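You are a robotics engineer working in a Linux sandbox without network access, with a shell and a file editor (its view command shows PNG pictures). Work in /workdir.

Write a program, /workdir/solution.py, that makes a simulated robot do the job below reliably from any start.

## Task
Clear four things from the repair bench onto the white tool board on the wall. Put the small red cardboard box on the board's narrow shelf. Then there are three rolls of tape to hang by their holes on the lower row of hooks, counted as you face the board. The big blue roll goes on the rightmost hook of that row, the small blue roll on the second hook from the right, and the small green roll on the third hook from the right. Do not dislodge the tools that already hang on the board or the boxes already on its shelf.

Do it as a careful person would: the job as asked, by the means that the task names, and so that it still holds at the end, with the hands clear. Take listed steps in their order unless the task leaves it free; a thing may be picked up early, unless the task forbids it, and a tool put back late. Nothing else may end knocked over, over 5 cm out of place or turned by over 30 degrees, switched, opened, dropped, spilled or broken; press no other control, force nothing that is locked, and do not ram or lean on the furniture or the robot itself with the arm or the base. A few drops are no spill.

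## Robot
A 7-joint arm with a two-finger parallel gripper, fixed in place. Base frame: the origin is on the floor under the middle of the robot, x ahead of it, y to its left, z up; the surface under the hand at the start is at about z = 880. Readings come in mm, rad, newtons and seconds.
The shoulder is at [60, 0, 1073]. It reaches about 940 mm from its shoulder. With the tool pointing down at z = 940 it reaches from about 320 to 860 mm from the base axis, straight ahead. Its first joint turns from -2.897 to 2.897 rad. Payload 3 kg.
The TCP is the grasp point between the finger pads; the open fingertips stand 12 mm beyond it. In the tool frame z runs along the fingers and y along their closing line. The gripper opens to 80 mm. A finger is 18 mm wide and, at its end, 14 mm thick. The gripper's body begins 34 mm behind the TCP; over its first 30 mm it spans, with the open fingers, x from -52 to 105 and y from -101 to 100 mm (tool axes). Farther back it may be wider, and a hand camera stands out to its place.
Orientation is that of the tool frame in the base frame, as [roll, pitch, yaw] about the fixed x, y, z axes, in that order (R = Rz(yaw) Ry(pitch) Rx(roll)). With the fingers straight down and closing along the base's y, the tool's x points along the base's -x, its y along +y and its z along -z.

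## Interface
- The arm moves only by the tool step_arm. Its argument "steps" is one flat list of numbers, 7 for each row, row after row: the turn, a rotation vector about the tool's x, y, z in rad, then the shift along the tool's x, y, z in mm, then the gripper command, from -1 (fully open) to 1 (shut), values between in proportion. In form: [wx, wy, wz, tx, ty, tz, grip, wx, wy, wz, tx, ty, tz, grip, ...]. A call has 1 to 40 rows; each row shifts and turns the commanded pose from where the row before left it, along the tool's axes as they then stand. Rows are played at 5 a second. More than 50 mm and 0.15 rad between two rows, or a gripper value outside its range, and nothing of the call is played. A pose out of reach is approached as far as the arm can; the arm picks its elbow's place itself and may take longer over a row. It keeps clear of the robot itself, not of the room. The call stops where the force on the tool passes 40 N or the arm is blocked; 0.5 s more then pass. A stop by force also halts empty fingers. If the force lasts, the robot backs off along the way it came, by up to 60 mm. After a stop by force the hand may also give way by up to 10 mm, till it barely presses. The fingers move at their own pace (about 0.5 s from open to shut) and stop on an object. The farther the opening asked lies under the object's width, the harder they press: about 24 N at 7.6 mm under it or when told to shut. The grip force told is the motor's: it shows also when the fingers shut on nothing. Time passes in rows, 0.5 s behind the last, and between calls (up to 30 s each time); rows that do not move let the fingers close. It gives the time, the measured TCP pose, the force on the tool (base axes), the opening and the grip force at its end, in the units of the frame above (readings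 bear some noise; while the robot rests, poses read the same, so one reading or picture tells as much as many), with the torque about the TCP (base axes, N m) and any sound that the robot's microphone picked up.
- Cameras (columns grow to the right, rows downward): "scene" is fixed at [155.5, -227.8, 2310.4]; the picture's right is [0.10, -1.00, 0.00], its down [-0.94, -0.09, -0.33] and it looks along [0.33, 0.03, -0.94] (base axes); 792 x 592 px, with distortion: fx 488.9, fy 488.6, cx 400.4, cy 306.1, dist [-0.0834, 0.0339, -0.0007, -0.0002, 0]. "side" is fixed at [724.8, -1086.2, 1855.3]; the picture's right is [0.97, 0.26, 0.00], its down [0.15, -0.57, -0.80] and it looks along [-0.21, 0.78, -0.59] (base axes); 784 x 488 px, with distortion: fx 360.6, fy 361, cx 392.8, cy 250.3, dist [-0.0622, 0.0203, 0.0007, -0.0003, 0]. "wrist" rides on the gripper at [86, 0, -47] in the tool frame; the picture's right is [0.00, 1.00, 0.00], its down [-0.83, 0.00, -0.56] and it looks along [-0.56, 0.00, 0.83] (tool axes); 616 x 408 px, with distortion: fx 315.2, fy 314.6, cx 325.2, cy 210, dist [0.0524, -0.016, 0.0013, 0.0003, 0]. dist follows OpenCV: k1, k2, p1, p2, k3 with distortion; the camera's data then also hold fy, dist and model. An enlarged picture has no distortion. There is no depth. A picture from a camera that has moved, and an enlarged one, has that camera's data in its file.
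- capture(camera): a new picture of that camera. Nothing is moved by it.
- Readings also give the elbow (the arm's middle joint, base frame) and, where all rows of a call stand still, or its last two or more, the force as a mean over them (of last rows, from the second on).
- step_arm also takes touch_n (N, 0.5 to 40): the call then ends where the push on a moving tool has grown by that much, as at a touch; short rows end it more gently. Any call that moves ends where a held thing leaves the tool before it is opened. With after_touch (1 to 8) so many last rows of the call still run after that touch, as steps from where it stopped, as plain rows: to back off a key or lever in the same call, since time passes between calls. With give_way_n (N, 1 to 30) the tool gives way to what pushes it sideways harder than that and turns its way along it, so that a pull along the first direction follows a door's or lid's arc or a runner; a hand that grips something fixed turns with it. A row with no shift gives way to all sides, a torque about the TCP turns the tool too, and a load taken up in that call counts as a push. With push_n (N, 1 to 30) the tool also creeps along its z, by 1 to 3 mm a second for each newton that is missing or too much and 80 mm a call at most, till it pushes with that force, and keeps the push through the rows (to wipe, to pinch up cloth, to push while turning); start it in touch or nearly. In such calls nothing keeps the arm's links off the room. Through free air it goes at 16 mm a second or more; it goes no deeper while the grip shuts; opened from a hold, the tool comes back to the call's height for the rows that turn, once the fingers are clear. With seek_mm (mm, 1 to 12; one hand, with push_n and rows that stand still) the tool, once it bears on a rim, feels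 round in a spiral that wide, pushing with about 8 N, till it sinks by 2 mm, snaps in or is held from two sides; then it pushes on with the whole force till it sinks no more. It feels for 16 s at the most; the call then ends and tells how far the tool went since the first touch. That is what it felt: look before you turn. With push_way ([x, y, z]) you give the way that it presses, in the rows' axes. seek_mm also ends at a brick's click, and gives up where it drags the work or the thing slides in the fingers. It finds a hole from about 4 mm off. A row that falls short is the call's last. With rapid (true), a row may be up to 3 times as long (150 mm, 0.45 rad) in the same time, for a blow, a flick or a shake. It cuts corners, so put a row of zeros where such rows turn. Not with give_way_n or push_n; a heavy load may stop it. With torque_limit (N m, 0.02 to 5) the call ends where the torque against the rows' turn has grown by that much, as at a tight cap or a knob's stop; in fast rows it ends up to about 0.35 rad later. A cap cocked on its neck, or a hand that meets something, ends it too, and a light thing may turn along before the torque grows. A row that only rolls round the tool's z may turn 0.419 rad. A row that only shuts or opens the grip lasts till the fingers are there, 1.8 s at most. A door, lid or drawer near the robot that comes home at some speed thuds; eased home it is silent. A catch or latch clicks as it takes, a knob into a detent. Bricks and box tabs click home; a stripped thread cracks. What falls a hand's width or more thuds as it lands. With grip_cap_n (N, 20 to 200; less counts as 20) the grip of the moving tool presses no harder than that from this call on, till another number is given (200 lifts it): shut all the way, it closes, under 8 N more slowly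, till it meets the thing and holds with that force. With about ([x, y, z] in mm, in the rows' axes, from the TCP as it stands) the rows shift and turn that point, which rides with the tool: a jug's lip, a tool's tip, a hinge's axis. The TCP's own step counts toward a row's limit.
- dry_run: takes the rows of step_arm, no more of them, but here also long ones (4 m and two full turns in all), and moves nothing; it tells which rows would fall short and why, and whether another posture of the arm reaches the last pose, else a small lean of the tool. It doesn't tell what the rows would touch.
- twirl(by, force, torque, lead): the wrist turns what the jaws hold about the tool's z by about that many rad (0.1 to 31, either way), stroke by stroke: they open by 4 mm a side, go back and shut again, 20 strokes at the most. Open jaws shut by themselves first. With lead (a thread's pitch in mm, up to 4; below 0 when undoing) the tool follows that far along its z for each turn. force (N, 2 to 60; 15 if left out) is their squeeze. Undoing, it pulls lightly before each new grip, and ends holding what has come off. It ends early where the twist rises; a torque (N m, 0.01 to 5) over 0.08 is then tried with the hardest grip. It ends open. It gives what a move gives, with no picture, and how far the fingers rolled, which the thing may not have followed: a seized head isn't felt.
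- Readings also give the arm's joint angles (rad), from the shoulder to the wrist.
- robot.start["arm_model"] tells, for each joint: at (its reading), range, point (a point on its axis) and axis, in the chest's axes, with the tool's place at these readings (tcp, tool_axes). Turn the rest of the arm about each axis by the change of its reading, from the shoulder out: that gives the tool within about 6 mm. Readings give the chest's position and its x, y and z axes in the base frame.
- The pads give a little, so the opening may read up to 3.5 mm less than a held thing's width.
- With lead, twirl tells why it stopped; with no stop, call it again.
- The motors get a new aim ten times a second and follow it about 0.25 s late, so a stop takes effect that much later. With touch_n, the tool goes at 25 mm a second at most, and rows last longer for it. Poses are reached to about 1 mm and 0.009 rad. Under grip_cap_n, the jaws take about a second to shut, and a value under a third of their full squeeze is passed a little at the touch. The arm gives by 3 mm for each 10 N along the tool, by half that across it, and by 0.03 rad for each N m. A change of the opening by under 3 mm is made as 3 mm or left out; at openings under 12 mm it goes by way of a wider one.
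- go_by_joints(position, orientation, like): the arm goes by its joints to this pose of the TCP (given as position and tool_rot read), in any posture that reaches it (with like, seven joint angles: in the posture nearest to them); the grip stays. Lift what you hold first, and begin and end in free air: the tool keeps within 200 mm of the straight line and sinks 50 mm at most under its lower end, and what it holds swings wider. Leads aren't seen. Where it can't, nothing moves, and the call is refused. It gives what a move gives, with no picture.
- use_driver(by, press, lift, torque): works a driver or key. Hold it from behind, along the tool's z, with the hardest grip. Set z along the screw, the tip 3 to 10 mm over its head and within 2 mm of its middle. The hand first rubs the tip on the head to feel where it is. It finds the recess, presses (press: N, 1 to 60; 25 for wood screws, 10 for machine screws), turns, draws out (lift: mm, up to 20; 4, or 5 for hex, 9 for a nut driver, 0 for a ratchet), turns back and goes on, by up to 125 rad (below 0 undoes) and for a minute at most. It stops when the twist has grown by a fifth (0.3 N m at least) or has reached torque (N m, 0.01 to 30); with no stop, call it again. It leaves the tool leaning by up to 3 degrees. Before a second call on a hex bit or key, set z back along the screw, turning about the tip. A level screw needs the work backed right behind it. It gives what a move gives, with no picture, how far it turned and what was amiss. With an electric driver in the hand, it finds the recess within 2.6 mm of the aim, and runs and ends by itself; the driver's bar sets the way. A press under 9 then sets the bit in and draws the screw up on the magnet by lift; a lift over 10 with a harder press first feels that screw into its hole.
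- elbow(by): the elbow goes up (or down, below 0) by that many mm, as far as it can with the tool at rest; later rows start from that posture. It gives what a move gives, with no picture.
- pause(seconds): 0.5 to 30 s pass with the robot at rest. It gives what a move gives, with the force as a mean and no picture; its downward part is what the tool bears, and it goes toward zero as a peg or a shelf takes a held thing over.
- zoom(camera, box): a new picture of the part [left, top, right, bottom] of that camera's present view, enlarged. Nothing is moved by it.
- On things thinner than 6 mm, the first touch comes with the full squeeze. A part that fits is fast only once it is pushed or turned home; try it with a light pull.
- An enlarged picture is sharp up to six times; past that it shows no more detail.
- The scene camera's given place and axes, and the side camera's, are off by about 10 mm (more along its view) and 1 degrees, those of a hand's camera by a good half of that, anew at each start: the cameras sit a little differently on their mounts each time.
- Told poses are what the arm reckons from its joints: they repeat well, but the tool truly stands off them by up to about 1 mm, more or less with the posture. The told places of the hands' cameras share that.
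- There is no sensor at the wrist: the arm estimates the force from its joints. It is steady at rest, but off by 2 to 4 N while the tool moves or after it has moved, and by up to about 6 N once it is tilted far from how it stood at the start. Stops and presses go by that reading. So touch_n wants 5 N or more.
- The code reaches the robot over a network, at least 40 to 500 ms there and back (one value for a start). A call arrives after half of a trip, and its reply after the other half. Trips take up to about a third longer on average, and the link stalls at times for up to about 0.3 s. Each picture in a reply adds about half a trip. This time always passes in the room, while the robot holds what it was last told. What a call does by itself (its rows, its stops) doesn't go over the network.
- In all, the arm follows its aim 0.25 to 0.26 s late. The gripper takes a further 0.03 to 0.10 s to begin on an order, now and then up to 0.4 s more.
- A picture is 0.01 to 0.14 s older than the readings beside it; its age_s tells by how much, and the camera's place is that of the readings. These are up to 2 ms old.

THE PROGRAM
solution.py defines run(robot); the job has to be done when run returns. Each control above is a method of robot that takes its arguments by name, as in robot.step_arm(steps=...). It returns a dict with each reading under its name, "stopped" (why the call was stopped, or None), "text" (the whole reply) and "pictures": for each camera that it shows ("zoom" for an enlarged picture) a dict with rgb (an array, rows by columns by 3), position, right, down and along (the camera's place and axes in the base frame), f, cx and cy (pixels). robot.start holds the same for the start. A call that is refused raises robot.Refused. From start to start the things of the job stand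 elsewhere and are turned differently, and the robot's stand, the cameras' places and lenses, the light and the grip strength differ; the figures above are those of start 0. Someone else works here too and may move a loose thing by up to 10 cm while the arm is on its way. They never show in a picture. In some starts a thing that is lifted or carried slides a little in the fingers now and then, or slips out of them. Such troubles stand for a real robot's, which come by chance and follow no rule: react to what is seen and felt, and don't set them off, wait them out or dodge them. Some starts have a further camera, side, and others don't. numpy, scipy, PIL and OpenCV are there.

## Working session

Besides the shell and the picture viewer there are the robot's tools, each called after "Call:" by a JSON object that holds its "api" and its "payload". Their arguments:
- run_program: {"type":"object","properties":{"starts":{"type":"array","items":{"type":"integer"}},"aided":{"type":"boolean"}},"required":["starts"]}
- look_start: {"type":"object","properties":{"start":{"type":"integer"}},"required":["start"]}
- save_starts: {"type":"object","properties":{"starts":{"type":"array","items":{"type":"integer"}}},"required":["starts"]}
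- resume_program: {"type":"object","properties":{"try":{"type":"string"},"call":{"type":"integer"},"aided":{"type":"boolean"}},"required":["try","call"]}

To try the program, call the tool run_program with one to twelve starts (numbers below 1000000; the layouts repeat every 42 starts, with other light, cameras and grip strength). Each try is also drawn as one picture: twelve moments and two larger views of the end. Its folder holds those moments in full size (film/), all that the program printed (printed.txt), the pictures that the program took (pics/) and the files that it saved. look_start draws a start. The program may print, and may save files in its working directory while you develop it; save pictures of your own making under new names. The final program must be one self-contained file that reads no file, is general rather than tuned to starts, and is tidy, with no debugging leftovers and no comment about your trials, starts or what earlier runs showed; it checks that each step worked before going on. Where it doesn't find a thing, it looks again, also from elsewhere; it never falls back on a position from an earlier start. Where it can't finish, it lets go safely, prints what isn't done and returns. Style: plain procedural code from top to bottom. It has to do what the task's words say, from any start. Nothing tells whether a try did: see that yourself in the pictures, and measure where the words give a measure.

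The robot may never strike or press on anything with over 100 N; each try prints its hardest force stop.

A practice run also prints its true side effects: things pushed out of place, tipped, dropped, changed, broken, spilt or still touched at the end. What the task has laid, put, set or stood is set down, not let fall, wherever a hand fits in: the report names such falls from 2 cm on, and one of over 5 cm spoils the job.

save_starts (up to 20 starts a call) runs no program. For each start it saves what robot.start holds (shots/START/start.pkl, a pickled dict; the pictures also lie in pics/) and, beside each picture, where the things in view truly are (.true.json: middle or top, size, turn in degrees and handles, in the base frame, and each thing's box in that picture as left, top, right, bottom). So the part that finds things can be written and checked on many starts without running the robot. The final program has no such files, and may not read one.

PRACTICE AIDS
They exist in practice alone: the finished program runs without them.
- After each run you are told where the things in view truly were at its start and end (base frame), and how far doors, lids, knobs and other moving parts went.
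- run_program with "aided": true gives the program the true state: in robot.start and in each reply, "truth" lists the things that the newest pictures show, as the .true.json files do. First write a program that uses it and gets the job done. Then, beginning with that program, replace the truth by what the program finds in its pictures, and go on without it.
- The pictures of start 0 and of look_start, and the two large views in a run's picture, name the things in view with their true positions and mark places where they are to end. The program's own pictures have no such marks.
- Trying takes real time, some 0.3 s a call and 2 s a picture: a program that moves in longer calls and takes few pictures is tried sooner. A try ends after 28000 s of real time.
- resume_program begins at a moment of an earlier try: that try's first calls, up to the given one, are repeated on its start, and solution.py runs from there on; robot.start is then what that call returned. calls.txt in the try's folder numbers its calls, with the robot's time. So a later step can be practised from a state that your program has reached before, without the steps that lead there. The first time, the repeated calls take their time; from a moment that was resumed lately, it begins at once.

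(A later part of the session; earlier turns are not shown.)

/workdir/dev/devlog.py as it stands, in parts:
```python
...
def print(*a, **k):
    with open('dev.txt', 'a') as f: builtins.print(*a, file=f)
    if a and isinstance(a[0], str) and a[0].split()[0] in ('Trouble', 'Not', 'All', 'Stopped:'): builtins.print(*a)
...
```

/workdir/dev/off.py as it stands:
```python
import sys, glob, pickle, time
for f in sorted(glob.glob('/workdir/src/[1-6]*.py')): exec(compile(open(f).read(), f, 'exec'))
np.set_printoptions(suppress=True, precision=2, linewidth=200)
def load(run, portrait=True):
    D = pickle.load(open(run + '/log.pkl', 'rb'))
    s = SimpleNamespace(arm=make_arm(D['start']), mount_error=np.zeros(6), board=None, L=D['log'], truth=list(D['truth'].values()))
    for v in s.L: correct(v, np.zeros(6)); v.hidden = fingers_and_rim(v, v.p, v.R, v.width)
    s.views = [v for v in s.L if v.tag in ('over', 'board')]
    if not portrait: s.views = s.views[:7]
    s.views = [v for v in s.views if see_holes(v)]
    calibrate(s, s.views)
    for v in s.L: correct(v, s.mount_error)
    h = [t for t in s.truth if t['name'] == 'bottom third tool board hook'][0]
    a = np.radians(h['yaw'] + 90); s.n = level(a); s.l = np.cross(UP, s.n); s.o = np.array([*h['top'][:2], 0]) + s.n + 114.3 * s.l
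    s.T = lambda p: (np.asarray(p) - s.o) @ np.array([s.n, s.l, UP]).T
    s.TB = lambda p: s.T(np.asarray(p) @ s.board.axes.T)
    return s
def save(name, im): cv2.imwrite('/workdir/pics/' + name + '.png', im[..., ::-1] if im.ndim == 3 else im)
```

Call:
{"api": "run_program", "payload": {"starts": [53,91,56,59,95,42,45,46], "aided": true}}

```text
start 53: the program ran to its end; ended at 628 s after 429 calls; force stops 0; side effects: fret wire box was dropped, not set down; picture: runs/019_start53/film.png
truly, at the start (base frame, mm): fret wire box middle [435.0, 186.0, 900.0], turned 36.0 degrees; tool board shelf top [457.0, 783.0, 1308.0], turned -45.0 degrees; insulating tape middle [297.0, 184.0, 889.0], turned 135.0 degrees; bottom second tool board hook top [376.0, 863.0, 1503.0], turned -45.0 degrees; insulating tape middle [375.0, 106.0, 889.0], turned 135.0 degrees; bottom third tool board hook top [537.0, 701.0, 1503.0], turned -45.0 degrees; masking tape middle [544.0, -7.0, 892.0], turned 135.0 degrees; bottom right tool board hook top [712.0, 517.0, 1503.0], turned -45.0 degrees; valve heater switch middle [669.0, -109.0, 972.0], turned to -18.0 degrees (shut -18.0, open 18.0); valve type dial middle [728.0, -170.0, 969.0], turned to -50.0 degrees (shut -50.0, open 50.0); solvent dish middle [628.0, -192.0, 889.0], turned -45.0 degrees; valve tester needle middle [830.0, -134.0, 962.0], turned to -40.0 degrees (shut -40.0, open 40.0); valve test button middle [799.0, -240.0, 963.0], slid to -0.0 (shut 0.0, open 3.0); valve tester middle [778.0, -141.0, 927.0], turned -45.0 degrees
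truly, at the end (base frame, mm): fret wire box middle [517.0, 345.0, 985.0], turned 88.0 degrees; tool board shelf top [457.0, 783.0, 1308.0], turned -45.0 degrees; insulating tape middle [383.0, 870.0, 1486.0], turned 144.0 degrees; bottom second tool board hook top [376.0, 863.0, 1503.0], turned -45.0 degrees; insulating tape middle [532.0, 696.0, 1486.0], turned 133.0 degrees; bottom third tool board hook top [537.0, 701.0, 1503.0], turned -45.0 degrees; masking tape middle [707.0, 511.0, 1467.0], turned 136.0 degrees; bottom right tool board hook top [712.0, 517.0, 1503.0], turned -45.0 degrees; flat screwdriver middle [344.0, 938.0, 1607.0], turned 1.0 degrees; screw box middle [421.0, 820.0, 1330.0], turned -42.0 degrees; screw box middle [472.0, 769.0, 1330.0], turned -48.0 degrees; sleeving box middle [351.0, 889.0, 1323.0], turned -44.0 degrees; nut driver middle [612.0, 668.0, 1599.0], turned -120.0 degrees; rubber mallet middle [189.0, 1036.0, 1556.0], turned -136.0 degrees
truly, parts that move: valve heater switch turns from -18 (shut) to 18 (open) degrees: -18 at the start, -18 to -18 on the way, -18 at the end; valve type dial turns from -50 (shut) to 50 (open) degrees: -50 at the start, -50 to -50 on the way, -50 at the end; valve tester needle turns from -40 (shut) to 40 (open) degrees: -40 at the start, -40 to -40 on the way, -40 at the end; valve test button slides from 0 (shut) to 3 (open) mm: -0 at the start, -0 to -0 on the way, -0 at the end; low e tuning peg turns from 0 (shut) to 360 (open) degrees: -0 at the start, -0 to -0 on the way, -0 at the end; a string tuning peg turns from 0 (shut) to 360 (open) degrees: -0 at the start, -0 to -0 on the way, -0 at the end; high e tuning peg turns from 0 (shut) to 360 (open) degrees: 0 at the start, 0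 to 0 on the way, 0 at the end; d string tuning peg turns from 0 (shut) to 360 (open) degrees: -0 at the start, -0 to -0 on the way, -0 at the end
Trouble with the red box: it slipped out of the fingers.
Trouble with the red box: it slipped out of the fingers.
Trouble with the red box: it was not found on the bench.
Trouble with the red box: it was not found on the bench.
Trouble with the red box: it was not found on the bench.
Trouble with the red box: it was not found on the bench.
Not done: the red box.

start 91: the program ran to its end; ended at 388 s after 241 calls; force stops 0; side effects: none; picture: runs/019_start91/film.png
truly, at the start (base frame, mm): fret wire box middle [377.0, 221.0, 900.0], turned 16.0 degrees; tool board shelf top [457.0, 783.0, 1308.0], turned -45.0 degrees; insulating tape middle [297.0, 184.0, 889.0], turned 135.0 degrees; bottom second tool board hook top [376.0, 863.0, 1503.0], turned -45.0 degrees; insulating tape middle [375.0, 106.0, 889.0], turned 135.0 degrees; bottom third tool board hook top [537.0, 701.0, 1503.0], turned -45.0 degrees; masking tape middle [544.0, -7.0, 892.0], turned 135.0 degrees; bottom right tool board hook top [712.0, 517.0, 1503.0], turned -45.0 degrees; valve heater switch middle [669.0, -109.0, 972.0], turned to -18.0 degrees (shut -18.0, open 18.0); valve type dial middle [728.0, -170.0, 969.0], turned to -50.0 degrees (shut -50.0, open 50.0); solvent dish middle [628.0, -192.0, 889.0], turned -45.0 degrees; valve test button middle [799.0, -240.0, 963.0], slid to -0.0 (shut 0.0, open 3.0); valve tester middle [778.0, -141.0, 927.0], turned -45.0 degrees
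truly, at the end (base frame, mm): fret wire box middle [587.0, 650.0, 1328.0], turned 135.0 degrees; tool board shelf top [457.0, 783.0, 1308.0], turned -45.0 degrees; insulating tape middle [381.0, 867.0, 1486.0], turned 137.0 degrees; bottom second tool board hook top [376.0, 863.0, 1503.0], turned -45.0 degrees; insulating tape middle [535.0, 698.0, 1487.0], turned 135.0 degrees; bottom third tool board hook top [537.0, 701.0, 1503.0], turned -45.0 degrees; masking tape middle [710.0, 516.0, 1467.0], turned 136.0 degrees; bottom right tool board hook top [712.0, 517.0, 1503.0], turned -45.0 degrees; flat screwdriver middle [344.0, 938.0, 1607.0], turned 1.0 degrees; screw box middle [421.0, 820.0, 1330.0], turned -42.0 degrees; screw box middle [472.0, 769.0, 1330.0], turned -48.0 degrees; sleeving box middle [351.0, 889.0, 1323.0], turned -44.0 degrees; nut driver middle [612.0, 668.0, 1599.0], turned -120.0 degrees; rubber mallet middle [189.0, 1036.0, 1556.0], turned -136.0 degrees
truly, parts that move: valve heater switch turns from -18 (shut) to 18 (open) degrees: -18 at the start, -18 to -18 on the way, -18 at the end; valve type dial turns from -50 (shut) to 50 (open) degrees: -50 at the start, -50 to -50 on the way, -50 at the end; valve test button slides from 0 (shut) to 3 (open) mm: -0 at the start, -0 to -0 on the way, -0 at the end; low e tuning peg turns from 0 (shut) to 360 (open) degrees: -0 at the start, -0 to -0 on the way, -0 at the end; a string tuning peg turns from 0 (shut) to 360 (open) degrees: -0 at the start, -0 to -0 on the way, -0 at the end; d string tuning peg turns from 0 (shut) to 360 (open) degrees: -0 at the start, -0 to -0 on the way, -0 at the end; high e tuning peg turns from 0 (shut) to 360 (open) degrees: 0 at the start, 0 to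 0 on the way, 0 at the end; g string tuning peg turns from 0 (shut) to 360 (open) degrees: 0 at the start, 0 to 0 on the way, 0 at the end
Trouble with the small green roll: it is no longer where it was.
All four things are on the tool board.

start 56: the program ran to its end; ended at 457 s after 309 calls; force stops 0; side effects: none; picture: runs/019_start56/film.png
truly, at the start (base frame, mm): fret wire box middle [516.0, 109.0, 900.0], turned -46.0 degrees; tool board shelf top [528.0, 712.0, 1308.0], turned -45.0 degrees; insulating tape middle [368.0, 113.0, 889.0], turned 135.0 degrees; bottom second tool board hook top [447.0, 792.0, 1503.0], turned -45.0 degrees; insulating tape middle [445.0, 35.0, 889.0], turned 135.0 degrees; bottom third tool board hook top [608.0, 630.0, 1503.0], turned -45.0 degrees; masking tape middle [615.0, -78.0, 892.0], turned 135.0 degrees; bottom right tool board hook top [783.0, 446.0, 1503.0], turned -45.0 degrees; soldering station switch middle [598.0, 198.0, 917.0], turned to -18.0 degrees (shut -18.0, open 18.0); clamped jack plug middle [684.0, 94.0, 921.0], turned -45.0 degrees; iron temperature knob middle [563.0, 237.0, 915.0], turned to -0.0 degrees (shut -135.0, open 135.0); boxed valve middle [950.0, 207.0, 1480.0], turned -45.0 degrees; soldering station middle [589.0, 292.0, 922.0], turned -45.0 degrees
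truly, at the end (base frame, mm): fret wire box middle [654.0, 581.0, 1328.0], turned 136.0 degrees; tool board shelf top [528.0, 712.0, 1308.0], turned -45.0 degrees; insulating tape middle [441.0, 786.0, 1487.0], turned 123.0 degrees; bottom second tool board hook top [447.0, 792.0, 1503.0], turned -45.0 degrees; insulating tape middle [604.0, 627.0, 1487.0], turned 139.0 degrees; bottom third tool board hook top [608.0, 630.0, 1503.0], turned -45.0 degrees; masking tape middle [776.0, 441.0, 1468.0], turned 135.0 degrees; bottom right tool board hook top [783.0, 446.0, 1503.0], turned -45.0 degrees; flat screwdriver middle [415.0, 867.0, 1607.0], turned 1.0 degrees; screw box middle [491.0, 749.0, 1330.0], turned -42.0 degrees; screw box middle [542.0, 698.0, 1330.0], turned -48.0 degrees; sleeving box middle [422.0, 818.0, 1323.0], turned -44.0 degrees; nut driver middle [683.0, 597.0, 1599.0], turned -120.0 degrees; rubber mallet middle [260.0, 965.0, 1556.0], turned -136.0 degrees
truly, parts that move: soldering station switch turns from -18 (shut) to 18 (open) degrees: -18 at the start, -18 to -18 on the way, -18 at the end; iron temperature knob turns from -135 (shut) to 135 (open) degrees: -0 at the start, -0 to -0 on the way, -0 at the end; low e tuning peg turns from 0 (shut) to 360 (open) degrees: -0 at the start, -0 to -0 on the way, -0 at the end; a string tuning peg turns from 0 (shut) to 360 (open) degrees: -0 at the start, -0 to -0 on the way, -0 at the end; high e tuning peg turns from 0 (shut) to 360 (open) degrees: 0 at the start, 0 to 0 on the way, 0 at the end; d string tuning peg turns from 0 (shut) to 360 (open) degrees: -0 at the start, -0 to -0 on the way, -0 at the end; g string tuning peg turns from 0 (shut) to 360 (open) degrees: 0 at the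 start, 0 to 0 on the way, 0 at the end; high e guitar string turns from -1 (shut) to 1 (open) degrees: 0 at the start, 0 to 0 on the way, 0 at the end
Trouble with the big blue roll: it is no longer where it was.
Trouble with the small green roll: it slipped out of the fingers.
Trouble with the small green roll: it slipped out of the fingers.
All four things are on the tool board.

start 59: the program ran to its end; ended at 481 s after 345 calls; force stops 0; side effects: insulating tape on the floor; picture: runs/019_start59/film.png
truly, at the start (base frame, mm): fret wire box middle [548.0, 80.0, 900.0], turned 121.0 degrees; tool board shelf top [528.0, 712.0, 1308.0], turned -45.0 degrees; insulating tape middle [368.0, 113.0, 889.0], turned 135.0 degrees; bottom second tool board hook top [447.0, 792.0, 1503.0], turned -45.0 degrees; insulating tape middle [445.0, 35.0, 889.0], turned 135.0 degrees; bottom third tool board hook top [608.0, 630.0, 1503.0], turned -45.0 degrees; masking tape middle [615.0, -78.0, 892.0], turned 135.0 degrees; bottom right tool board hook top [783.0, 446.0, 1503.0], turned -45.0 degrees; soldering station switch middle [598.0, 198.0, 917.0], turned to -18.0 degrees (shut -18.0, open 18.0); clamped jack plug middle [684.0, 94.0, 921.0], turned -45.0 degrees; spare knob middle [965.0, 191.0, 1212.0], turned -23.0 degrees; iron temperature knob middle [563.0, 237.0, 915.0], turned to -0.0 degrees (shut -135.0, open 135.0); boxed valve middle [950.0, 207.0, 1480.0], turned -45.0 degrees; spare knob middle [990.0, 165.0, 1212.0], turned -73.0 degrees; soldering station middle [589.0, 292.0, 922.0], turned -45.0 degrees; valve heater switch middle [740.0, -179.0, 972.0], turned to -18.0 degrees (shut -18.0, open 18.0)
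truly, at the end (base frame, mm): fret wire box middle [658.0, 581.0, 1328.0], turned 135.0 degrees; tool board shelf top [528.0, 712.0, 1308.0], turned -45.0 degrees; insulating tape middle [33.0, -658.0, 9.0], turned -74.0 degrees; bottom second tool board hook top [447.0, 792.0, 1503.0], turned -45.0 degrees; insulating tape middle [603.0, 625.0, 1487.0], turned 139.0 degrees; bottom third tool board hook top [608.0, 630.0, 1503.0], turned -45.0 degrees; masking tape middle [777.0, 440.0, 1468.0], turned 132.0 degrees; bottom right tool board hook top [783.0, 446.0, 1503.0], turned -45.0 degrees; flat screwdriver middle [415.0, 867.0, 1607.0], turned 1.0 degrees; screw box middle [491.0, 749.0, 1330.0], turned -42.0 degrees; screw box middle [542.0, 698.0, 1330.0], turned -48.0 degrees; sleeving box middle [422.0, 818.0, 1323.0], turned -44.0 degrees; nut driver middle [683.0, 597.0, 1599.0], turned -120.0 degrees; rubber mallet middle [260.0, 965.0, 1556.0], turned -136.0 degrees
truly, parts that move: soldering station switch turns from -18 (shut) to 18 (open) degrees: -18 at the start, -18 to -18 on the way, -18 at the end; iron temperature knob turns from -135 (shut) to 135 (open) degrees: -0 at the start, -0 to -0 on the way, -0 at the end; valve heater switch turns from -18 (shut) to 18 (open) degrees: -18 at the start, -18 to -18 on the way, -18 at the end; low e tuning peg turns from 0 (shut) to 360 (open) degrees: -0 at the start, -0 to -0 on the way, -0 at the end; a string tuning peg turns from 0 (shut) to 360 (open) degrees: -0 at the start, -0 to -0 on the way, -0 at the end; high e tuning peg turns from 0 (shut) to 360 (open) degrees: 0 at the start, 0 to 0 on the way, 0 at the end; d string tuning peg turns from 0 (shut) to 360 (open) degrees: -0 at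 the start, -0 to -0 on the way, -0 at the end; g string tuning peg turns from 0 (shut) to 360 (open) degrees: 0 at the start, 0 to 0 on the way, 0 at the end
Trouble with the small green roll: it slipped out of the fingers.
Trouble with the small green roll: it was not found on the bench.
Trouble with the small green roll: it was not found on the bench.
Trouble with the small green roll: it was not found on the bench.
Trouble with the small green roll: it was not found on the bench.
Trouble with the small green roll: it was not found on the bench.
Not done: the small green roll.

start 95: the program ran to its end; ended at 295 s after 220 calls; force stops 0; side effects: none; picture: runs/019_start95/film.png
truly, at the start (base frame, mm): fret wire box middle [435.0, 186.0, 900.0], turned 36.0 degrees; tool board shelf top [457.0, 783.0, 1308.0], turned -45.0 degrees; insulating tape middle [297.0, 184.0, 889.0], turned 135.0 degrees; bottom second tool board hook top [376.0, 863.0, 1503.0], turned -45.0 degrees; insulating tape middle [375.0, 106.0, 889.0], turned 135.0 degrees; bottom third tool board hook top [537.0, 701.0, 1503.0], turned -45.0 degrees; masking tape middle [544.0, -7.0, 892.0], turned 135.0 degrees; bottom right tool board hook top [712.0, 517.0, 1503.0], turned -45.0 degrees; valve heater switch middle [669.0, -109.0, 972.0], turned to -18.0 degrees (shut -18.0, open 18.0); valve type dial middle [728.0, -170.0, 969.0], turned to -50.0 degrees (shut -50.0, open 50.0); solvent dish middle [628.0, -192.0, 889.0], turned -45.0 degrees; valve test button middle [799.0, -240.0, 963.0], slid to -0.0 (shut 0.0, open 3.0); valve tester middle [778.0, -141.0, 927.0], turned -45.0 degrees
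truly, at the end (base frame, mm): fret wire box middle [585.0, 650.0, 1328.0], turned -45.0 degrees; tool board shelf top [457.0, 783.0, 1308.0], turned -45.0 degrees; insulating tape middle [383.0, 869.0, 1486.0], turned 81.0 degrees; bottom second tool board hook top [376.0, 863.0, 1503.0], turned -45.0 degrees; insulating tape middle [533.0, 697.0, 1487.0], turned 134.0 degrees; bottom third tool board hook top [537.0, 701.0, 1503.0], turned -45.0 degrees; masking tape middle [706.0, 511.0, 1467.0], turned 136.0 degrees; bottom right tool board hook top [712.0, 517.0, 1503.0], turned -45.0 degrees; flat screwdriver middle [344.0, 938.0, 1607.0], turned 1.0 degrees; screw box middle [421.0, 820.0, 1330.0], turned -42.0 degrees; screw box middle [472.0, 769.0, 1330.0], turned -48.0 degrees; sleeving box middle [351.0, 889.0, 1323.0], turned -44.0 degrees; nut driver middle [612.0, 668.0, 1599.0], turned -120.0 degrees; rubber mallet middle [189.0, 1036.0, 1556.0], turned -136.0 degrees
truly, parts that move: valve heater switch turns from -18 (shut) to 18 (open) degrees: -18 at the start, -18 to -18 on the way, -18 at the end; valve type dial turns from -50 (shut) to 50 (open) degrees: -50 at the start, -50 to -50 on the way, -50 at the end; valve test button slides from 0 (shut) to 3 (open) mm: -0 at the start, -0 to -0 on the way, -0 at the end; low e tuning peg turns from 0 (shut) to 360 (open) degrees: -0 at the start, -0 to -0 on the way, -0 at the end; a string tuning peg turns from 0 (shut) to 360 (open) degrees: -0 at the start, -0 to -0 on the way, -0 at the end; high e tuning peg turns from 0 (shut) to 360 (open) degrees: 0 at the start, 0 to 0 on the way, 0 at the end; d string tuning peg turns from 0 (shut) to 360 (open) degrees: -0 at the start, -0 to -0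 on the way, -0 at the end; g string tuning peg turns from 0 (shut) to 360 (open) degrees: 0 at the start, 0 to 0 on the way, 0 at the end
All four things are on the tool board.

start 42: the program ran to its end; ended at 481 s after 397 calls; force stops 0; side effects: fret wire box was dropped, not set down; picture: runs/019_start42/film.png
truly, at the start (base frame, mm): fret wire box middle [402.0, -438.0, 900.0], turned -152.0 degrees; tool board shelf top [827.0, -20.0, 1308.0], turned -90.0 degrees; insulating tape middle [290.0, -330.0, 889.0], turned 90.0 degrees; bottom second tool board hook top [826.0, 94.0, 1503.0], turned -90.0 degrees; insulating tape middle [290.0, -440.0, 889.0], turned 90.0 degrees; bottom third tool board hook top [826.0, -134.0, 1503.0], turned -90.0 degrees; masking tape middle [330.0, -640.0, 892.0], turned 90.0 degrees; bottom right tool board hook top [819.0, -388.0, 1503.0], turned -90.0 degrees; screw box middle [827.0, 32.0, 1330.0], turned -87.0 degrees; sleeving box middle [827.0, 130.0, 1323.0], turned -89.0 degrees; screw box middle [827.0, -40.0, 1330.0], turned -93.0 degrees; low e tuning peg middle [520.0, -75.0, 979.0], turned to -0.0 degrees (shut 0.0, open 360.0); a string tuning peg middle [520.0, -115.0, 979.0], turned to -0.0 degrees (shut 0.0, open 360.0); low e guitar string middle [483.0, 270.0, 999.0], turned to 0.0 degrees (shut -1.0, open 1.0); a guitar string middle [474.0, 270.0, 999.0], turned to 0.0 degrees (shut -1.0, open 1.0); d guitar string middle [465.0, 270.0, 999.0], turned to 0.0 degrees (shut -1.0, open 1.0)
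truly, at the end (base frame, mm): fret wire box middle [718.0, -189.0, 900.0], turned -94.0 degrees; tool board shelf top [827.0, -20.0, 1308.0], turned -90.0 degrees; insulating tape middle [820.0, 94.0, 1486.0], turned 92.0 degrees; bottom second tool board hook top [826.0, 94.0, 1503.0], turned -90.0 degrees; insulating tape middle [819.0, -134.0, 1486.0], turned 90.0 degrees; bottom third tool board hook top [826.0, -134.0, 1503.0], turned -90.0 degrees; masking tape middle [811.0, -388.0, 1468.0], turned 96.0 degrees; bottom right tool board hook top [819.0, -388.0, 1503.0], turned -90.0 degrees; flat screwdriver middle [856.0, 170.0, 1607.0], turned -44.0 degrees; screw box middle [827.0, 32.0, 1330.0], turned -87.0 degrees; sleeving box middle [827.0, 130.0, 1323.0], turned -89.0 degrees; screw box middle [827.0, -40.0, 1330.0], turned -93.0 degrees; rubber mallet middle [816.0, 348.0, 1556.0], turned 179.0 degrees; nut driver middle [855.0, -211.0, 1599.0], turned -165.0 degrees
truly, parts that move: low e tuning peg turns from 0 (shut) to 360 (open) degrees: -0 at the start, -0 to -0 on the way, -0 at the end; a string tuning peg turns from 0 (shut) to 360 (open) degrees: -0 at the start, -0 to -0 on the way, -0 at the end; low e guitar string turns from -1 (shut) to 1 (open) degrees: 0 at the start, 0 to 0 on the way, 0 at the end; a guitar string turns from -1 (shut) to 1 (open) degrees: 0 at the start, 0 to 0 on the way, 0 at the end; d guitar string turns from -1 (shut) to 1 (open) degrees: 0 at the start, 0 to 0 on the way, 0 at the end; g guitar string turns from -1 (shut) to 1 (open) degrees: 0 at the start, 0 to 0 on the way, 0 at the end; b guitar string turns from -1 (shut) to 1 (open) degrees: 0 at the start, 0 to 0 on the way, 0 at the end; d string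 tuning peg turns from 0 (shut) to 360 (open) degrees: -0 at the start, -0 to -0 on the way, -0 at the end
Trouble with the red box: it slipped out of the fingers.
Trouble with the red box: it was not found on the bench.
Trouble with the red box: it was not found on the bench.
Trouble with the red box: it was not found on the bench.
Trouble with the red box: it was not found on the bench.
Trouble with the red box: it was not found on the bench.
Not done: the red box.

start 45: the program ran to its end; ended at 294 s after 197 calls; force stops 1, the hardest at 40 N; side effects: none; picture: runs/019_start45/film.png
truly, at the start (base frame, mm): fret wire box middle [465.0, 81.0, 900.0], turned -35.0 degrees; tool board shelf top [457.0, 712.0, 1308.0], turned -45.0 degrees; insulating tape middle [297.0, 113.0, 889.0], turned 135.0 degrees; bottom second tool board hook top [376.0, 792.0, 1503.0], turned -45.0 degrees; insulating tape middle [375.0, 35.0, 889.0], turned 135.0 degrees; bottom third tool board hook top [537.0, 630.0, 1503.0], turned -45.0 degrees; masking tape middle [544.0, -78.0, 892.0], turned 135.0 degrees; bottom right tool board hook top [712.0, 446.0, 1503.0], turned -45.0 degrees; spare knob middle [894.0, 191.0, 1212.0], turned -23.0 degrees; spare knob middle [920.0, 165.0, 1212.0], turned -73.0 degrees; boxed valve middle [879.0, 207.0, 1480.0], turned -45.0 degrees; spare knob middle [920.0, 218.0, 1212.0], turned 169.0 degrees; boxed valve middle [901.0, 185.0, 1480.0], turned -45.0 degrees; soldering station switch middle [528.0, 198.0, 917.0], turned to -18.0 degrees (shut -18.0, open 18.0); boxed valve middle [922.0, 162.0, 1480.0], turned -45.0 degrees; spare knob middle [946.0, 192.0, 1212.0], turned -116.0 degrees
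truly, at the end (base frame, mm): fret wire box middle [585.0, 579.0, 1328.0], turned -45.0 degrees; tool board shelf top [457.0, 712.0, 1308.0], turned -45.0 degrees; insulating tape middle [372.0, 788.0, 1487.0], turned -42.0 degrees; bottom second tool board hook top [376.0, 792.0, 1503.0], turned -45.0 degrees; insulating tape middle [534.0, 627.0, 1486.0], turned -145.0 degrees; bottom third tool board hook top [537.0, 630.0, 1503.0], turned -45.0 degrees; masking tape middle [707.0, 440.0, 1467.0], turned 134.0 degrees; bottom right tool board hook top [712.0, 446.0, 1503.0], turned -45.0 degrees; flat screwdriver middle [344.0, 867.0, 1607.0], turned 1.0 degrees; screw box middle [421.0, 749.0, 1330.0], turned -42.0 degrees; screw box middle [472.0, 698.0, 1330.0], turned -48.0 degrees; sleeving box middle [351.0, 818.0, 1323.0], turned -44.0 degrees; nut driver middle [612.0, 597.0, 1599.0], turned -120.0 degrees; rubber mallet middle [189.0, 965.0, 1556.0], turned -136.0 degrees
truly, parts that move: soldering station switch turns from -18 (shut) to 18 (open) degrees: -18 at the start, -18 to -18 on the way, -18 at the end; low e tuning peg turns from 0 (shut) to 360 (open) degrees: -0 at the start, -0 to -0 on the way, -0 at the end; a string tuning peg turns from 0 (shut) to 360 (open) degrees: -0 at the start, -0 to -0 on the way, -0 at the end; high e tuning peg turns from 0 (shut) to 360 (open) degrees: 0 at the start, 0 to 0 on the way, 0 at the end; d string tuning peg turns from 0 (shut) to 360 (open) degrees: -0 at the start, -0 to -0 on the way, -0 at the end; g string tuning peg turns from 0 (shut) to 360 (open) degrees: 0 at the start, 0 to 0 on the way, 0 at the end; b string tuning peg turns from 0 (shut) to 360 (open) degrees: 0 at the start,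 0 to 0 on the way, 0 at the end; high e guitar string turns from -1 (shut) to 1 (open) degrees: 0 at the start, 0 to 0 on the way, 0 at the end
Trouble with the red box: it is no longer where it was.
All four things are on the tool board.

start 46: the program ran to its end; ended at 303 s after 198 calls; force stops 0; side effects: none; picture: runs/019_start46/film.png
truly, at the start (base frame, mm): fret wire box middle [471.0, 44.0, 900.0], turned 178.0 degrees; tool board shelf top [528.0, 641.0, 1308.0], turned -45.0 degrees; insulating tape middle [362.0, 38.0, 889.0], turned 136.0 degrees; bottom second tool board hook top [447.0, 721.0, 1503.0], turned -45.0 degrees; insulating tape middle [445.0, -35.0, 889.0], turned 135.0 degrees; bottom third tool board hook top [608.0, 560.0, 1503.0], turned -45.0 degrees; masking tape middle [615.0, -148.0, 892.0], turned 135.0 degrees; bottom right tool board hook top [783.0, 375.0, 1503.0], turned -45.0 degrees; soldering station switch middle [598.0, 127.0, 917.0], turned to -18.0 degrees (shut -18.0, open 18.0); spare knob middle [965.0, 120.0, 1212.0], turned -23.0 degrees; iron temperature knob middle [563.0, 167.0, 915.0], turned to -0.0 degrees (shut -135.0, open 135.0); clamped jack plug middle [684.0, 23.0, 921.0], turned -45.0 degrees; boxed valve middle [950.0, 136.0, 1480.0], turned -45.0 degrees; soldering station middle [589.0, 221.0, 922.0], turned -45.0 degrees; spare knob middle [990.0, 94.0, 1212.0], turned -73.0 degrees; soldering iron middle [541.0, 262.0, 929.0], turned 45.0 degrees
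truly, at the end (base frame, mm): fret wire box middle [656.0, 506.0, 1328.0], turned 135.0 degrees; tool board shelf top [528.0, 641.0, 1308.0], turned -45.0 degrees; insulating tape middle [440.0, 716.0, 1487.0], turned 127.0 degrees; bottom second tool board hook top [447.0, 721.0, 1503.0], turned -45.0 degrees; insulating tape middle [604.0, 556.0, 1487.0], turned -47.0 degrees; bottom third tool board hook top [608.0, 560.0, 1503.0], turned -45.0 degrees; masking tape middle [778.0, 370.0, 1467.0], turned 136.0 degrees; bottom right tool board hook top [783.0, 375.0, 1503.0], turned -45.0 degrees; flat screwdriver middle [415.0, 797.0, 1607.0], turned 1.0 degrees; screw box middle [491.0, 678.0, 1330.0], turned -42.0 degrees; screw box middle [542.0, 627.0, 1330.0], turned -48.0 degrees; sleeving box middle [422.0, 747.0, 1323.0], turned -44.0 degrees; nut driver middle [683.0, 526.0, 1599.0], turned -120.0 degrees; rubber mallet middle [260.0, 894.0, 1556.0], turned -136.0 degrees
truly, parts that move: soldering station switch turns from -18 (shut) to 18 (open) degrees: -18 at the start, -18 to -18 on the way, -18 at the end; iron temperature knob turns from -135 (shut) to 135 (open) degrees: -0 at the start, -0 to -0 on the way, -0 at the end; low e tuning peg turns from 0 (shut) to 360 (open) degrees: -0 at the start, -0 to -0 on the way, -0 at the end; a string tuning peg turns from 0 (shut) to 360 (open) degrees: -0 at the start, -0 to -0 on the way, -0 at the end; high e tuning peg turns from 0 (shut) to 360 (open) degrees: 0 at the start, 0 to 0 on the way, 0 at the end; d string tuning peg turns from 0 (shut) to 360 (open) degrees: -0 at the start, -0 to -0 on the way, -0 at the end; b string tuning peg turns from 0 (shut) to 360 (open) degrees: 0 at the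 start, 0 to 0 on the way, 0 at the end; g string tuning peg turns from 0 (shut) to 360 (open) degrees: 0 at the start, 0 to 0 on the way, 0 at the end
Trouble with the small blue roll: it slipped out of the fingers.
All four things are on the tool board.
```

```bash
cd /workdir; for k in 53 42; do echo == $k; head -16 runs/019_start$k/dev.txt | cut -c1-170; done; echo == 59; grep -n "" runs/019_start59/dev.txt | sed -n 8,22p | cut -c1-170; echo == 45; cat runs/019_start45/dev.txt | cut -c1-170; echo == 56;  tail -22 runs/019_start56/dev.txt | cut -c1-170
```

```text
== 53
  refused [ 269.  531. 1432.] [ 1.   0.   0.5  1.  -0.6  1.6  0.7] [ 1.4 -0.2  0.1  1.9 -1.6  1.4  0.2] it found no way there; nothing
shelf 97.0 1299.3 [-37, 177] hooks [[90.8, -138.2, 1519.4, 1500.9, 21.3], [81.2, 116.3, 1519.4, 1499.9, 0.0], [80.2, 345.1, 1519.4, 1499.9, 0.0]] edge 271.0
the red box [434.6 186.5 901. ] [90.  39.5 39.1] bench 881.4000000000001 tops 2812
   grasp cost 2 [ 0.  0. 21.] pitch 0
   line off [ -0.5  -0.  -83.7] [ 0.6 -0.4 -0.2  2.5 -0.1  1.  -3.2] [-2.1 -0.1  1. ] stopped in row 6: the held thi
Trouble with the red box: it slipped out of the fingers.
the red box [441.2 184.7 901. ] [89.7 39.3 40.1] bench 880.9000000000001 tops 2753
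   grasp cost 14 [ 0.  0. 20.] pitch 0
  go [ 415.  480. 1388.] [ 0.7 -0.3  0.1  2.  -0.2  1.2 -0.7] [ 1.  -0.2  0.   1.8 -0.2  0.8 -1.3] gap 367 low 1101 the held thing left the tool; the commanded pose is no
  travel failed [ 415.  480. 1388.] [ 465.  326. 1255.]
Trouble with the red box: it slipped out of the fingers.
  refused [-163.  441. 1338.] [ 1.6 -0.2  0.2  1.7 -0.6  1.7 -1.1] [ 2.2 -0.1  0.1  1.6 -0.6  1.7 -1.1] it found no way there; nothing
   line off [ 1.158e+02  1.050e+01 -1.000e-01] [ 2.4 -0.2 -0.2  1.7 -0.7  1.8 -1.1] [-1.5  1.1 -1.3] 
  travel failed [-163.  441. 1338.] [ -48.  452. 1338.]
  refused [-300.  362. 1338.] [-0.4 -0.4 -0.1  1.9 -0.7  1.7 -1.2] [ 2.1 -0.2  0.   1.7  0.6  1.6  1.3] it found no way there; nothing
  refused [-300.  362. 1338.] [ 0.8 -0.3  0.   1.8 -0.   1.6  0. ] [ 2.1 -0.2  0.   1.7  0.6  1.6  1.3] it found no way there; nothing
== 42
  refused [ 532.   92. 1376.] [-0.  -0.8  0.   2.1 -0.   0.9  0. ] [-0.8 -1.   0.8  2.3  0.   0.5  0.7] it found no way there; nothing
  refused [ 468.   67. 1469.] [-0.  -0.8  0.   2.1 -0.   0.9  0. ] [-0.4 -0.9  0.4  2.2  0.   0.7  0.3] it found no way there; nothing
  refused [ 532.   92. 1376.] [-0.1 -0.8  0.2  2.2 -0.4  0.7  0.6] [-0.8 -1.   0.8  2.3  0.   0.5  0.7] it found no way there; nothing
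  refused [ 483.   98. 1443.] [-0.1 -0.8  0.2  2.2 -0.4  0.7  0.6] [-0.5 -0.9  0.5  2.3 -0.2  0.6  0.6] it found no way there; nothing
  refused [ 532.   92. 1376.] [-0.1 -0.8  0.3  2.3 -0.6  0.7  0.9] [-0.8 -1.   0.8  2.3  0.   0.5  0.7] it found no way there; nothing
  refused [ 493.  110. 1422.] [-0.1 -0.8  0.3  2.3 -0.6  0.7  0.9] [-0.5 -0.9  0.6  2.3 -0.3  0.6  0.8] it found no way there; nothing
  refused [ 532.   92. 1376.] [-0.1 -0.8  0.4  2.3 -0.7  0.7  1.1] [-0.8 -1.   0.8  2.3  0.   0.5  0.7] it found no way there; nothing
  refused [ 500.  112. 1409.] [-0.1 -0.8  0.4  2.3 -0.7  0.7  1.1] [-0.5 -0.9  0.6  2.3 -0.3  0.6  0.9] it found no way there; nothing
  refused [ 532.   92. 1376.] [-0.1 -0.8  0.4  2.3 -0.7  0.7  1.1] [-0.8 -1.   0.8  2.3  0.   0.5  0.7] it found no way there; nothing
  refused [ 503.  112. 1401.] [-0.1 -0.8  0.4  2.3 -0.7  0.7  1.1] [-0.5 -0.9  0.6  2.3 -0.4  0.6  0.9] it found no way there; nothing
  refused [ 532.   92. 1376.] [-0.2 -0.7  0.4  2.3 -0.7  0.7  1.2] [-0.8 -1.   0.8  2.3  0.   0.5  0.7] it found no way there; nothing
  refused [ 506.  111. 1397.] [-0.2 -0.7  0.4  2.3 -0.7  0.7  1.2] [-0.5 -0.9  0.6  2.3 -0.4  0.6  0.9] it found no way there; nothing
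  refused [ 532.   92. 1376.] [-0.2 -0.7  0.4  2.3 -0.7  0.7  1.2] [-0.8 -1.   0.8  2.3  0.   0.5  0.7] it found no way there; nothing
  refused [ 507.  110. 1394.] [-0.2 -0.7  0.4  2.3 -0.7  0.7  1.2] [-0.5 -0.9  0.6  2.3 -0.4  0.6  0.9] it found no way there; nothing
  refused [ 532.   92. 1376.] [-0.2 -0.7  0.4  2.3 -0.7  0.7  1.2] [-0.8 -1.   0.8  2.3  0.   0.5  0.7] it found no way there; nothing
  refused [ 507.  109. 1393.] [-0.2 -0.7  0.4  2.3 -0.7  0.7  1.2] [-0.5 -0.9  0.6  2.3 -0.4  0.6  0.9] it found no way there; nothing
== 59
8:   let go at [ 641.1  564.2 1337.7] w 38.8 stretch 697 [ 0.7  0.5  0.   1.  -0.   0.9 -1.6]
9:the big blue roll [615.4 -78.4 892.2] [55.6 41.3 24.5] bench 879.9000000000001 tops 2061
10:   grasp cost 0 [ 0. 47.  6.] pitch 0
11:   let go at [ 777.7  441.2 1468.5] w 18.6 stretch 680 [0.6 0.5 0.  1.  1.3 0.2 0.5]
12:the small blue roll [445.5  34.7 889.5] [30.4 20.4 19.2] bench 879.9000000000001 tops 1407
13:   grasp cost 0 [0. 0. 7.] pitch 0
14:   in hand 46 [-0.1  0.   5. ] 4.3 [-0.2  0.  11.5] err [ 0.4 -0.7  1.4]
15:   let go at [ 603.3  626.5 1487.2] w 59.2 stretch 692 [ 0.7  0.5  0.2  1.  -0.3  0.  -1.3]
16:the small green roll [367.8 112.4 889.5] [31.4 20.  19.1] bench 879.9000000000001 tops 1171
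17:   grasp cost 0 [0. 0. 7.] pitch 0
18:   line off [0.3 0.8 4.8] [-0.1  0.  -0.1  2.5  0.   0.6 -1. ] [-0.8 -2.   0.1] stopped in row 7: the force on
19:   let go at [ 504.7 -102.2  891.3] w 61.1 stretch 370 [-0.1  0.  -0.1  2.5  0.   0.6 -1. ]
20:the small green roll [ 505.4 -102.2  889.2] [31.6 20.  19.5] bench 879.4000000000001 tops 848
21:   grasp cost 0 [ 0.  0. 34.] pitch 90
22:  refused [ 409.  502. 1241.] [-0.9 -0.4  1.2  2.1  0.6  1.2  0.2] [-1.   0.5  2.   2.3 -0.3 -0.   0.9] it found no way there; nothing
== 45
  refused [ 238.  507. 1387.] [ 0.3 -0.8  0.2  2.1  0.4  0.9 -0.3] [ 0.1 -0.9  0.9  2.2 -0.   0.4  0.7] it found no way there; nothing
  refused [ 238.  507. 1387.] [ 0.2 -0.9  0.6  2.1  0.2  0.7  0.2] [ 0.1 -0.9  0.9  2.2 -0.   0.4  0.7] it found no way there; nothing
  refused [ 268.  486. 1435.] [ 1.1  0.1  0.5  0.8 -0.7  1.7  0.7] [ 1.1 -0.3  0.4  2.  -1.5  1.4  0.2] it found no way there; nothing
shelf 98.0 1300.9 [-86, 128] hooks [[91.4, -189.7, 1520.9, 1501.4, 22.1], [81.6, 65.0, 1520.9, 1500.4, 0.0], [79.8, 293.9, 1520.9, 1500.4, 0.0]] edge 222.0
the red box [464.7  81.7 900.3] [89.2 40.3 38.6] bench 881.0 tops 2524
   grasp cost 15 [ 0.  0. 21.] pitch 0
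Trouble with the red box: it is no longer where it was.
the red box [464.1  16.3 901.5] [89.5 38.4 42.1] bench 880.5 tops 2176
   grasp cost 187 [ 0.  0. 19.] pitch 0
   in hand 32 [0. 0. 0.] 0.0 [ 0.6  0.  19.7] err [ 0.4 -0.7 -4.3]
   line off [-0.4 -0.5  6.2] [ 0.8  0.3  0.   1.2 -0.1  0.9 -1.5] [ 0.9 -1.8 -0.3] stopped in row 5: the force on
   let go at [ 570.1  563.4 1340.1] w 38.7 stretch 666 [ 0.8  0.3  0.   1.2 -0.1  0.9 -1.5]
the big blue roll [544.6 -77.7 893. ] [55.6 41.2 24. ] bench 881.0 tops 2134
   grasp cost 1 [  0. -47.   6.] pitch 0
   in hand 42 [0.4 0.  3.3] -0.4 [  1.  -46.9  10.5] err [ 0.1 -1.  -0. ]
   let go at [ 707.7  440.7 1469.1] w 15.8 stretch 628 [ 0.6  0.3  0.2  1.3  1.3 -0.  -1.9]
the small blue roll [375.1  35.4 889.4] [30.4 20.4 19.8] bench 879.5 tops 1268
   grasp cost 24 [1. 0. 7.] pitch 12
   let go at [ 533.1  625.4 1488.4] w 59.4 stretch 669 [ 0.8  0.3  0.1  1.2 -0.4  0.3 -2.5]
the small green roll [297.  113.2 889.7] [31.4 20.  18.4] bench 880.5 tops 970
   grasp cost 86 [-4.  0. 11.] pitch 22
   let go at [ 372.4  787.9 1488. ] w 59.4 stretch 709 [ 1.2  0.7  0.1  0.7 -2.   0.4 -1.3]
All four things are on the tool board.
real 603 s
== 56
   grasp cost 0 [0. 0. 8.] pitch 0
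   line off [ -0.1   0.6 -90.5] [ 0.6 -0.7 -0.2  2.8 -0.2  1.  -1.4] [-2.4  0.6  2.6] stopped in row 5: the held thi
Trouble with the small green roll: it slipped out of the fingers.
the small green roll [367.6 115.6 890.4] [31.3 20.  18.1] bench 881.4000000000001 tops 1138
   grasp cost 0 [0. 0. 8.] pitch 0
   line off [ 0.3 -0.7 -0.4] [ 0.1 -0.8  0.2  2.6  0.1  1.3 -2.4] [ 0.3  1.3 -2.6] stopped in row 9: the held thi
Trouble with the small green roll: it slipped out of the fingers.
the small green roll [369.2 118.4 890.5] [31.3 19.9 18.2] bench 881.4000000000001 tops 1195
   grasp cost 0 [0. 0. 8.] pitch 0
   line off [0.2 0.2 3. ] [-0.2  0.  -0.   2.5  0.   0.6 -1. ] [-1.1  0.3  0.7] stopped in row 7: the force on
   let go at [ 505.1 -103.   890.5] w 60.3 stretch 369 [-0.2  0.  -0.   2.5  0.   0.6 -1. ]
the small green roll [ 504.4 -102.8  889.7] [31.4 20.  19.6] bench 879.9000000000001 tops 780
   grasp cost 0 [ 0.  0. 33.] pitch 90
   line off [ 1.1  2.4 -1. ] [-0.7 -0.3 -0.   2.6  1.6  1.5 -0.8] [ 2.  -2.6  3.5] 
  refused [ 408.  506. 1242.] [-0.9 -0.3  1.2  2.1  0.6  1.2  0.2] [-0.9  0.5  2.   2.3 -0.3 -0.   0.9] it found no way there; nothing
   in hand 109 [-2.6  0.   5.3] -25.0 [-2.4  0.  38.4] err [ 0.2 -0.2  0.4]
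   in hand 111 [-0.3  0.  -0.3] 14.0 [-2.7  0.  38.1] err [0.5 0.1 1.1]
   line off [ 5.9 12.   9.2] [ 0.5  1.2  1.7  1.  -0.5 -0.1  0.4] [ 2.3 -2.7  5.5] stopped in row 7: the force on
   line off [-0.3  0.8 -2.4] [ 0.5  1.2  1.7  1.  -0.5 -0.1  0.4] [ 0.3 -2.4  3.9] 
   let go at [ 422.6  771.  1504.4] w 18.0 stretch 694 [ 0.5  1.2  1.7  1.  -0.5 -0.1  0.4]
All four things are on the tool board.
real 908 s
```

```bash
cd /workdir; grep -n "" runs/019_start59/dev.txt | sed -n 22,28p | cut -c1-190; echo == 42; grep -v refused runs/019_start42/dev.txt | head -12 | cut -c1-190; grep -c refused runs/019_*/dev.txt; head -5 runs/019_start45/calls.txt | cut -c1-250; grep -n -i "force" runs/019_start45/calls.txt | cut -c1-250; ls runs/019_start45
```

```text
22:  refused [ 409.  502. 1241.] [-0.9 -0.4  1.2  2.1  0.6  1.2  0.2] [-1.   0.5  2.   2.3 -0.3 -0.   0.9] it found no way there; nothing
23:  go [ 529.  356. 1057.] [-0.9 -0.3  1.2  2.1  0.6  1.2  0.2] [-0.9  0.1  1.6  2.2  0.2  0.6  0.5] gap 385 low 1051 the held thing left the tool; the commanded pose is now the 
24:  travel failed [ 312.  628. 1564.] [ 532.  234. 1100.]
25:Trouble with the small green roll: it slipped out of the fingers.
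26:  refused [-165.  440. 1337.] [ 1.6 -0.2  0.2  1.7 -0.6  1.7 -1.1] [ 2.2 -0.1  0.1  1.6 -0.6  1.7 -1.1] it found no way there; nothing
27:   line off [116.6  11.4  -0.2] [ 2.4 -0.2 -0.2  1.7 -0.7  1.8 -1. ] [ 2.3 -1.9  2.8] 
28:  travel failed [-165.  440. 1337.] [ -48.  452. 1337.]
== 42
  travel failed [ 532.   92. 1376.] [ 508.  108. 1393.]
  travel failed [ 511.   88. 1365.] [ 489.  108. 1379.]
shelf 98.0 1301.1 [-283, -71] hooks [[91.3, -389.0, 1520.1, 1501.6, 20.3], [81.8, -135.1, 1520.1, 1501.1, 0.0], [81.4, 94.0, 1520.1, 1501.1, 0.0]] edge 222.0
the red box [ 401.8 -438.6  900.6] [90.3 40.4 38.8] bench 881.2 tops 2468
   grasp cost 13 [ 0.  0. 21.] pitch 0
   in hand 21 [-0.1  0.   4.4] 1.4 [ 0.4  0.  26.4] err [ 0.8 -0.4  0.5]
   line off [ 0.1 -0.1 -1.5] [-0.2  0.2 -0.2  1.2  0.3  1.1 -2. ] [-1.3  0.6  1.3] stopped in row 6: the held thi
Trouble with the red box: it slipped out of the fingers.
Trouble with the red box: it was not found on the bench.
Trouble with the red box: it was not found on the bench.
Trouble with the red box: it was not found on the bench.
Trouble with the red box: it was not found on the bench.
runs/019_start42/dev.txt:68
runs/019_start45/dev.txt:3
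runs/019_start46/dev.txt:2
runs/019_start53/dev.txt:30
runs/019_start56/dev.txt:2
runs/019_start59/dev.txt:38
runs/019_start91/dev.txt:2
runs/019_start95/dev.txt:2
1 2.0 s go_by_joints
2 2.2 s capture
3 3.8 s go_by_joints
4 4.0 s capture
5 5.1 s go_by_joints
calls.txt
dev.txt
film
film.png
log.pkl
pics
printed.txt
solution.py
```

View /workdir/runs/019_start53/film.png

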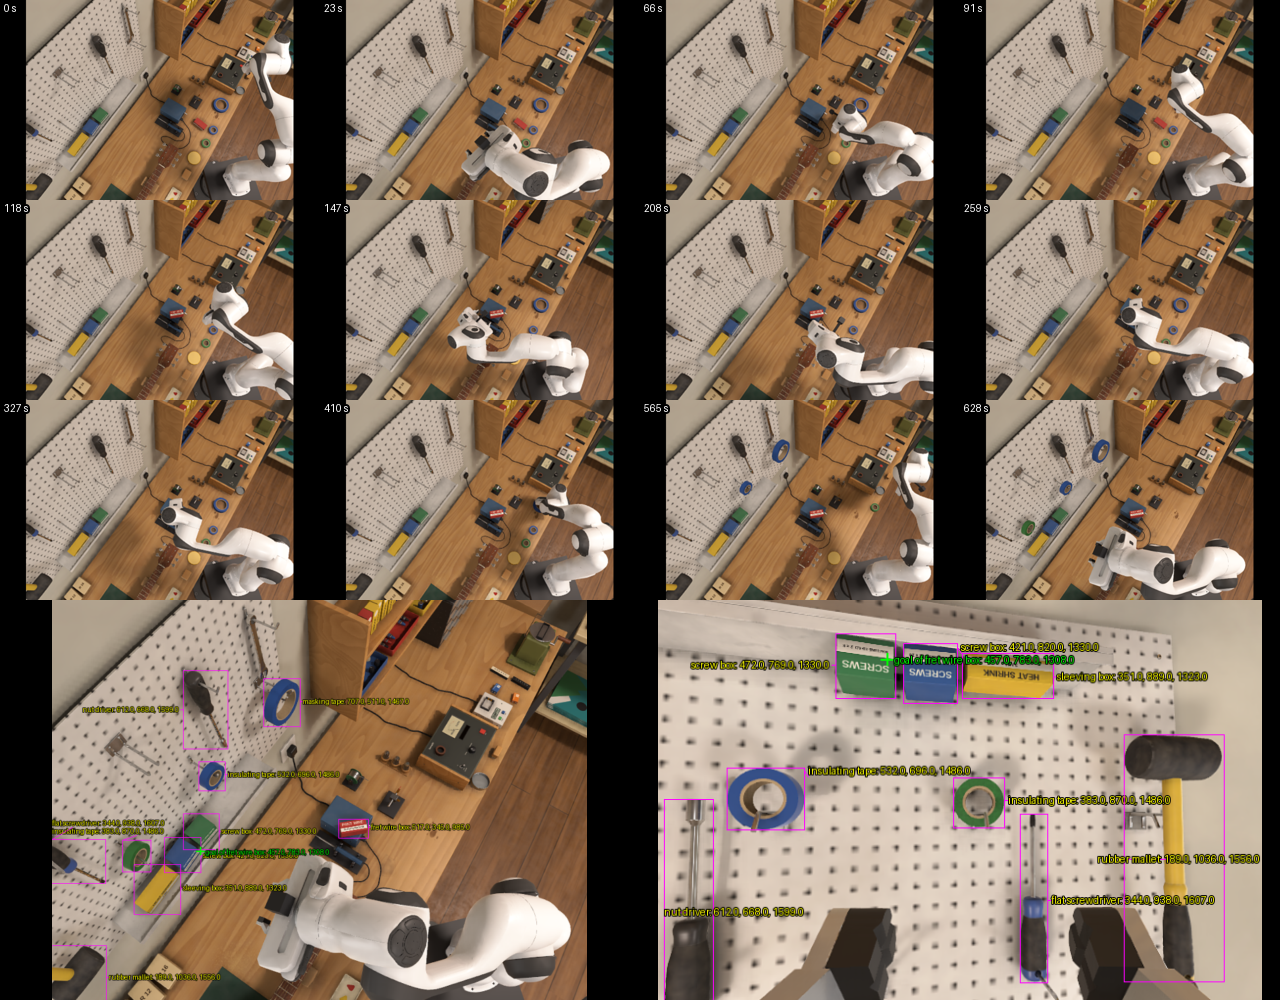

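```bash
cd /workdir; cat > dev/t26.py <<'EOF'
exec(open('/workdir/dev/off.py').read())
for run in sorted(glob.glob(sys.argv[1])):
    try: D=pickle.load(open(run+'/log.pkl','rb'))
    except Exception as e: continue
    L=D['log']; seq=[]
    for k,v in enumerate(L):
        if not v.tag.startswith('hand'): continue
        h=v.before; c=v.p+v.R@h.centre
        ts=[t for t in v.truth if ('tape' in t['name'] if h.roll else 'fret wire' in t['name'])]
        if not ts: continue
        t=min(ts,key=lambda t:np.linalg.norm(t['centre']-c)); loc=(t['centre']-v.p)@v.R
        if v.tag=='hand ref': seq.append([h.name[4:]+str(k),loc,[]])
        elif seq: seq[-1][2].append(loc-seq[-1][1])
    out=[]
    for n,l0,ds in seq:
        if not ds: out.append(n+' LOST'); continue
        steps=np.diff(np.vstack([np.zeros(3),ds]),axis=0)
        big=[(i,np.round(d[[0,2]],1).tolist()) for i,d in enumerate(steps) if np.linalg.norm(d[[0,2]])>2]
        if big: out.append('%s z0=%.0f %s/%d'%(n,l0[2],big,len(ds)))
    print(run[5:],len(seq),'; '.join(out))
EOF
python dev/t26.py 'runs/01[5689]*'; sed -n 1,60p dev/mech.py | head -5; grep -n -B2 -A2 "40 N\|stopped" runs/019_start45/calls.txt | head
```

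```text
def run(robot):
    S=begin(robot)
    try: job(S)
    finally: pickle.dump(S.log,open('log.pkl','wb'))
def job(S):Traceback (most recent call last):
  File "/workdir/dev/t26.py", line 9, in <module>
    ts=[t for t in v.truth if ('tape' in t['name'] if h.roll else 'fret wire' in t['name'])]
                   ^^^^^^^
AttributeError: 'types.SimpleNamespace' object has no attribute 'truth'
```

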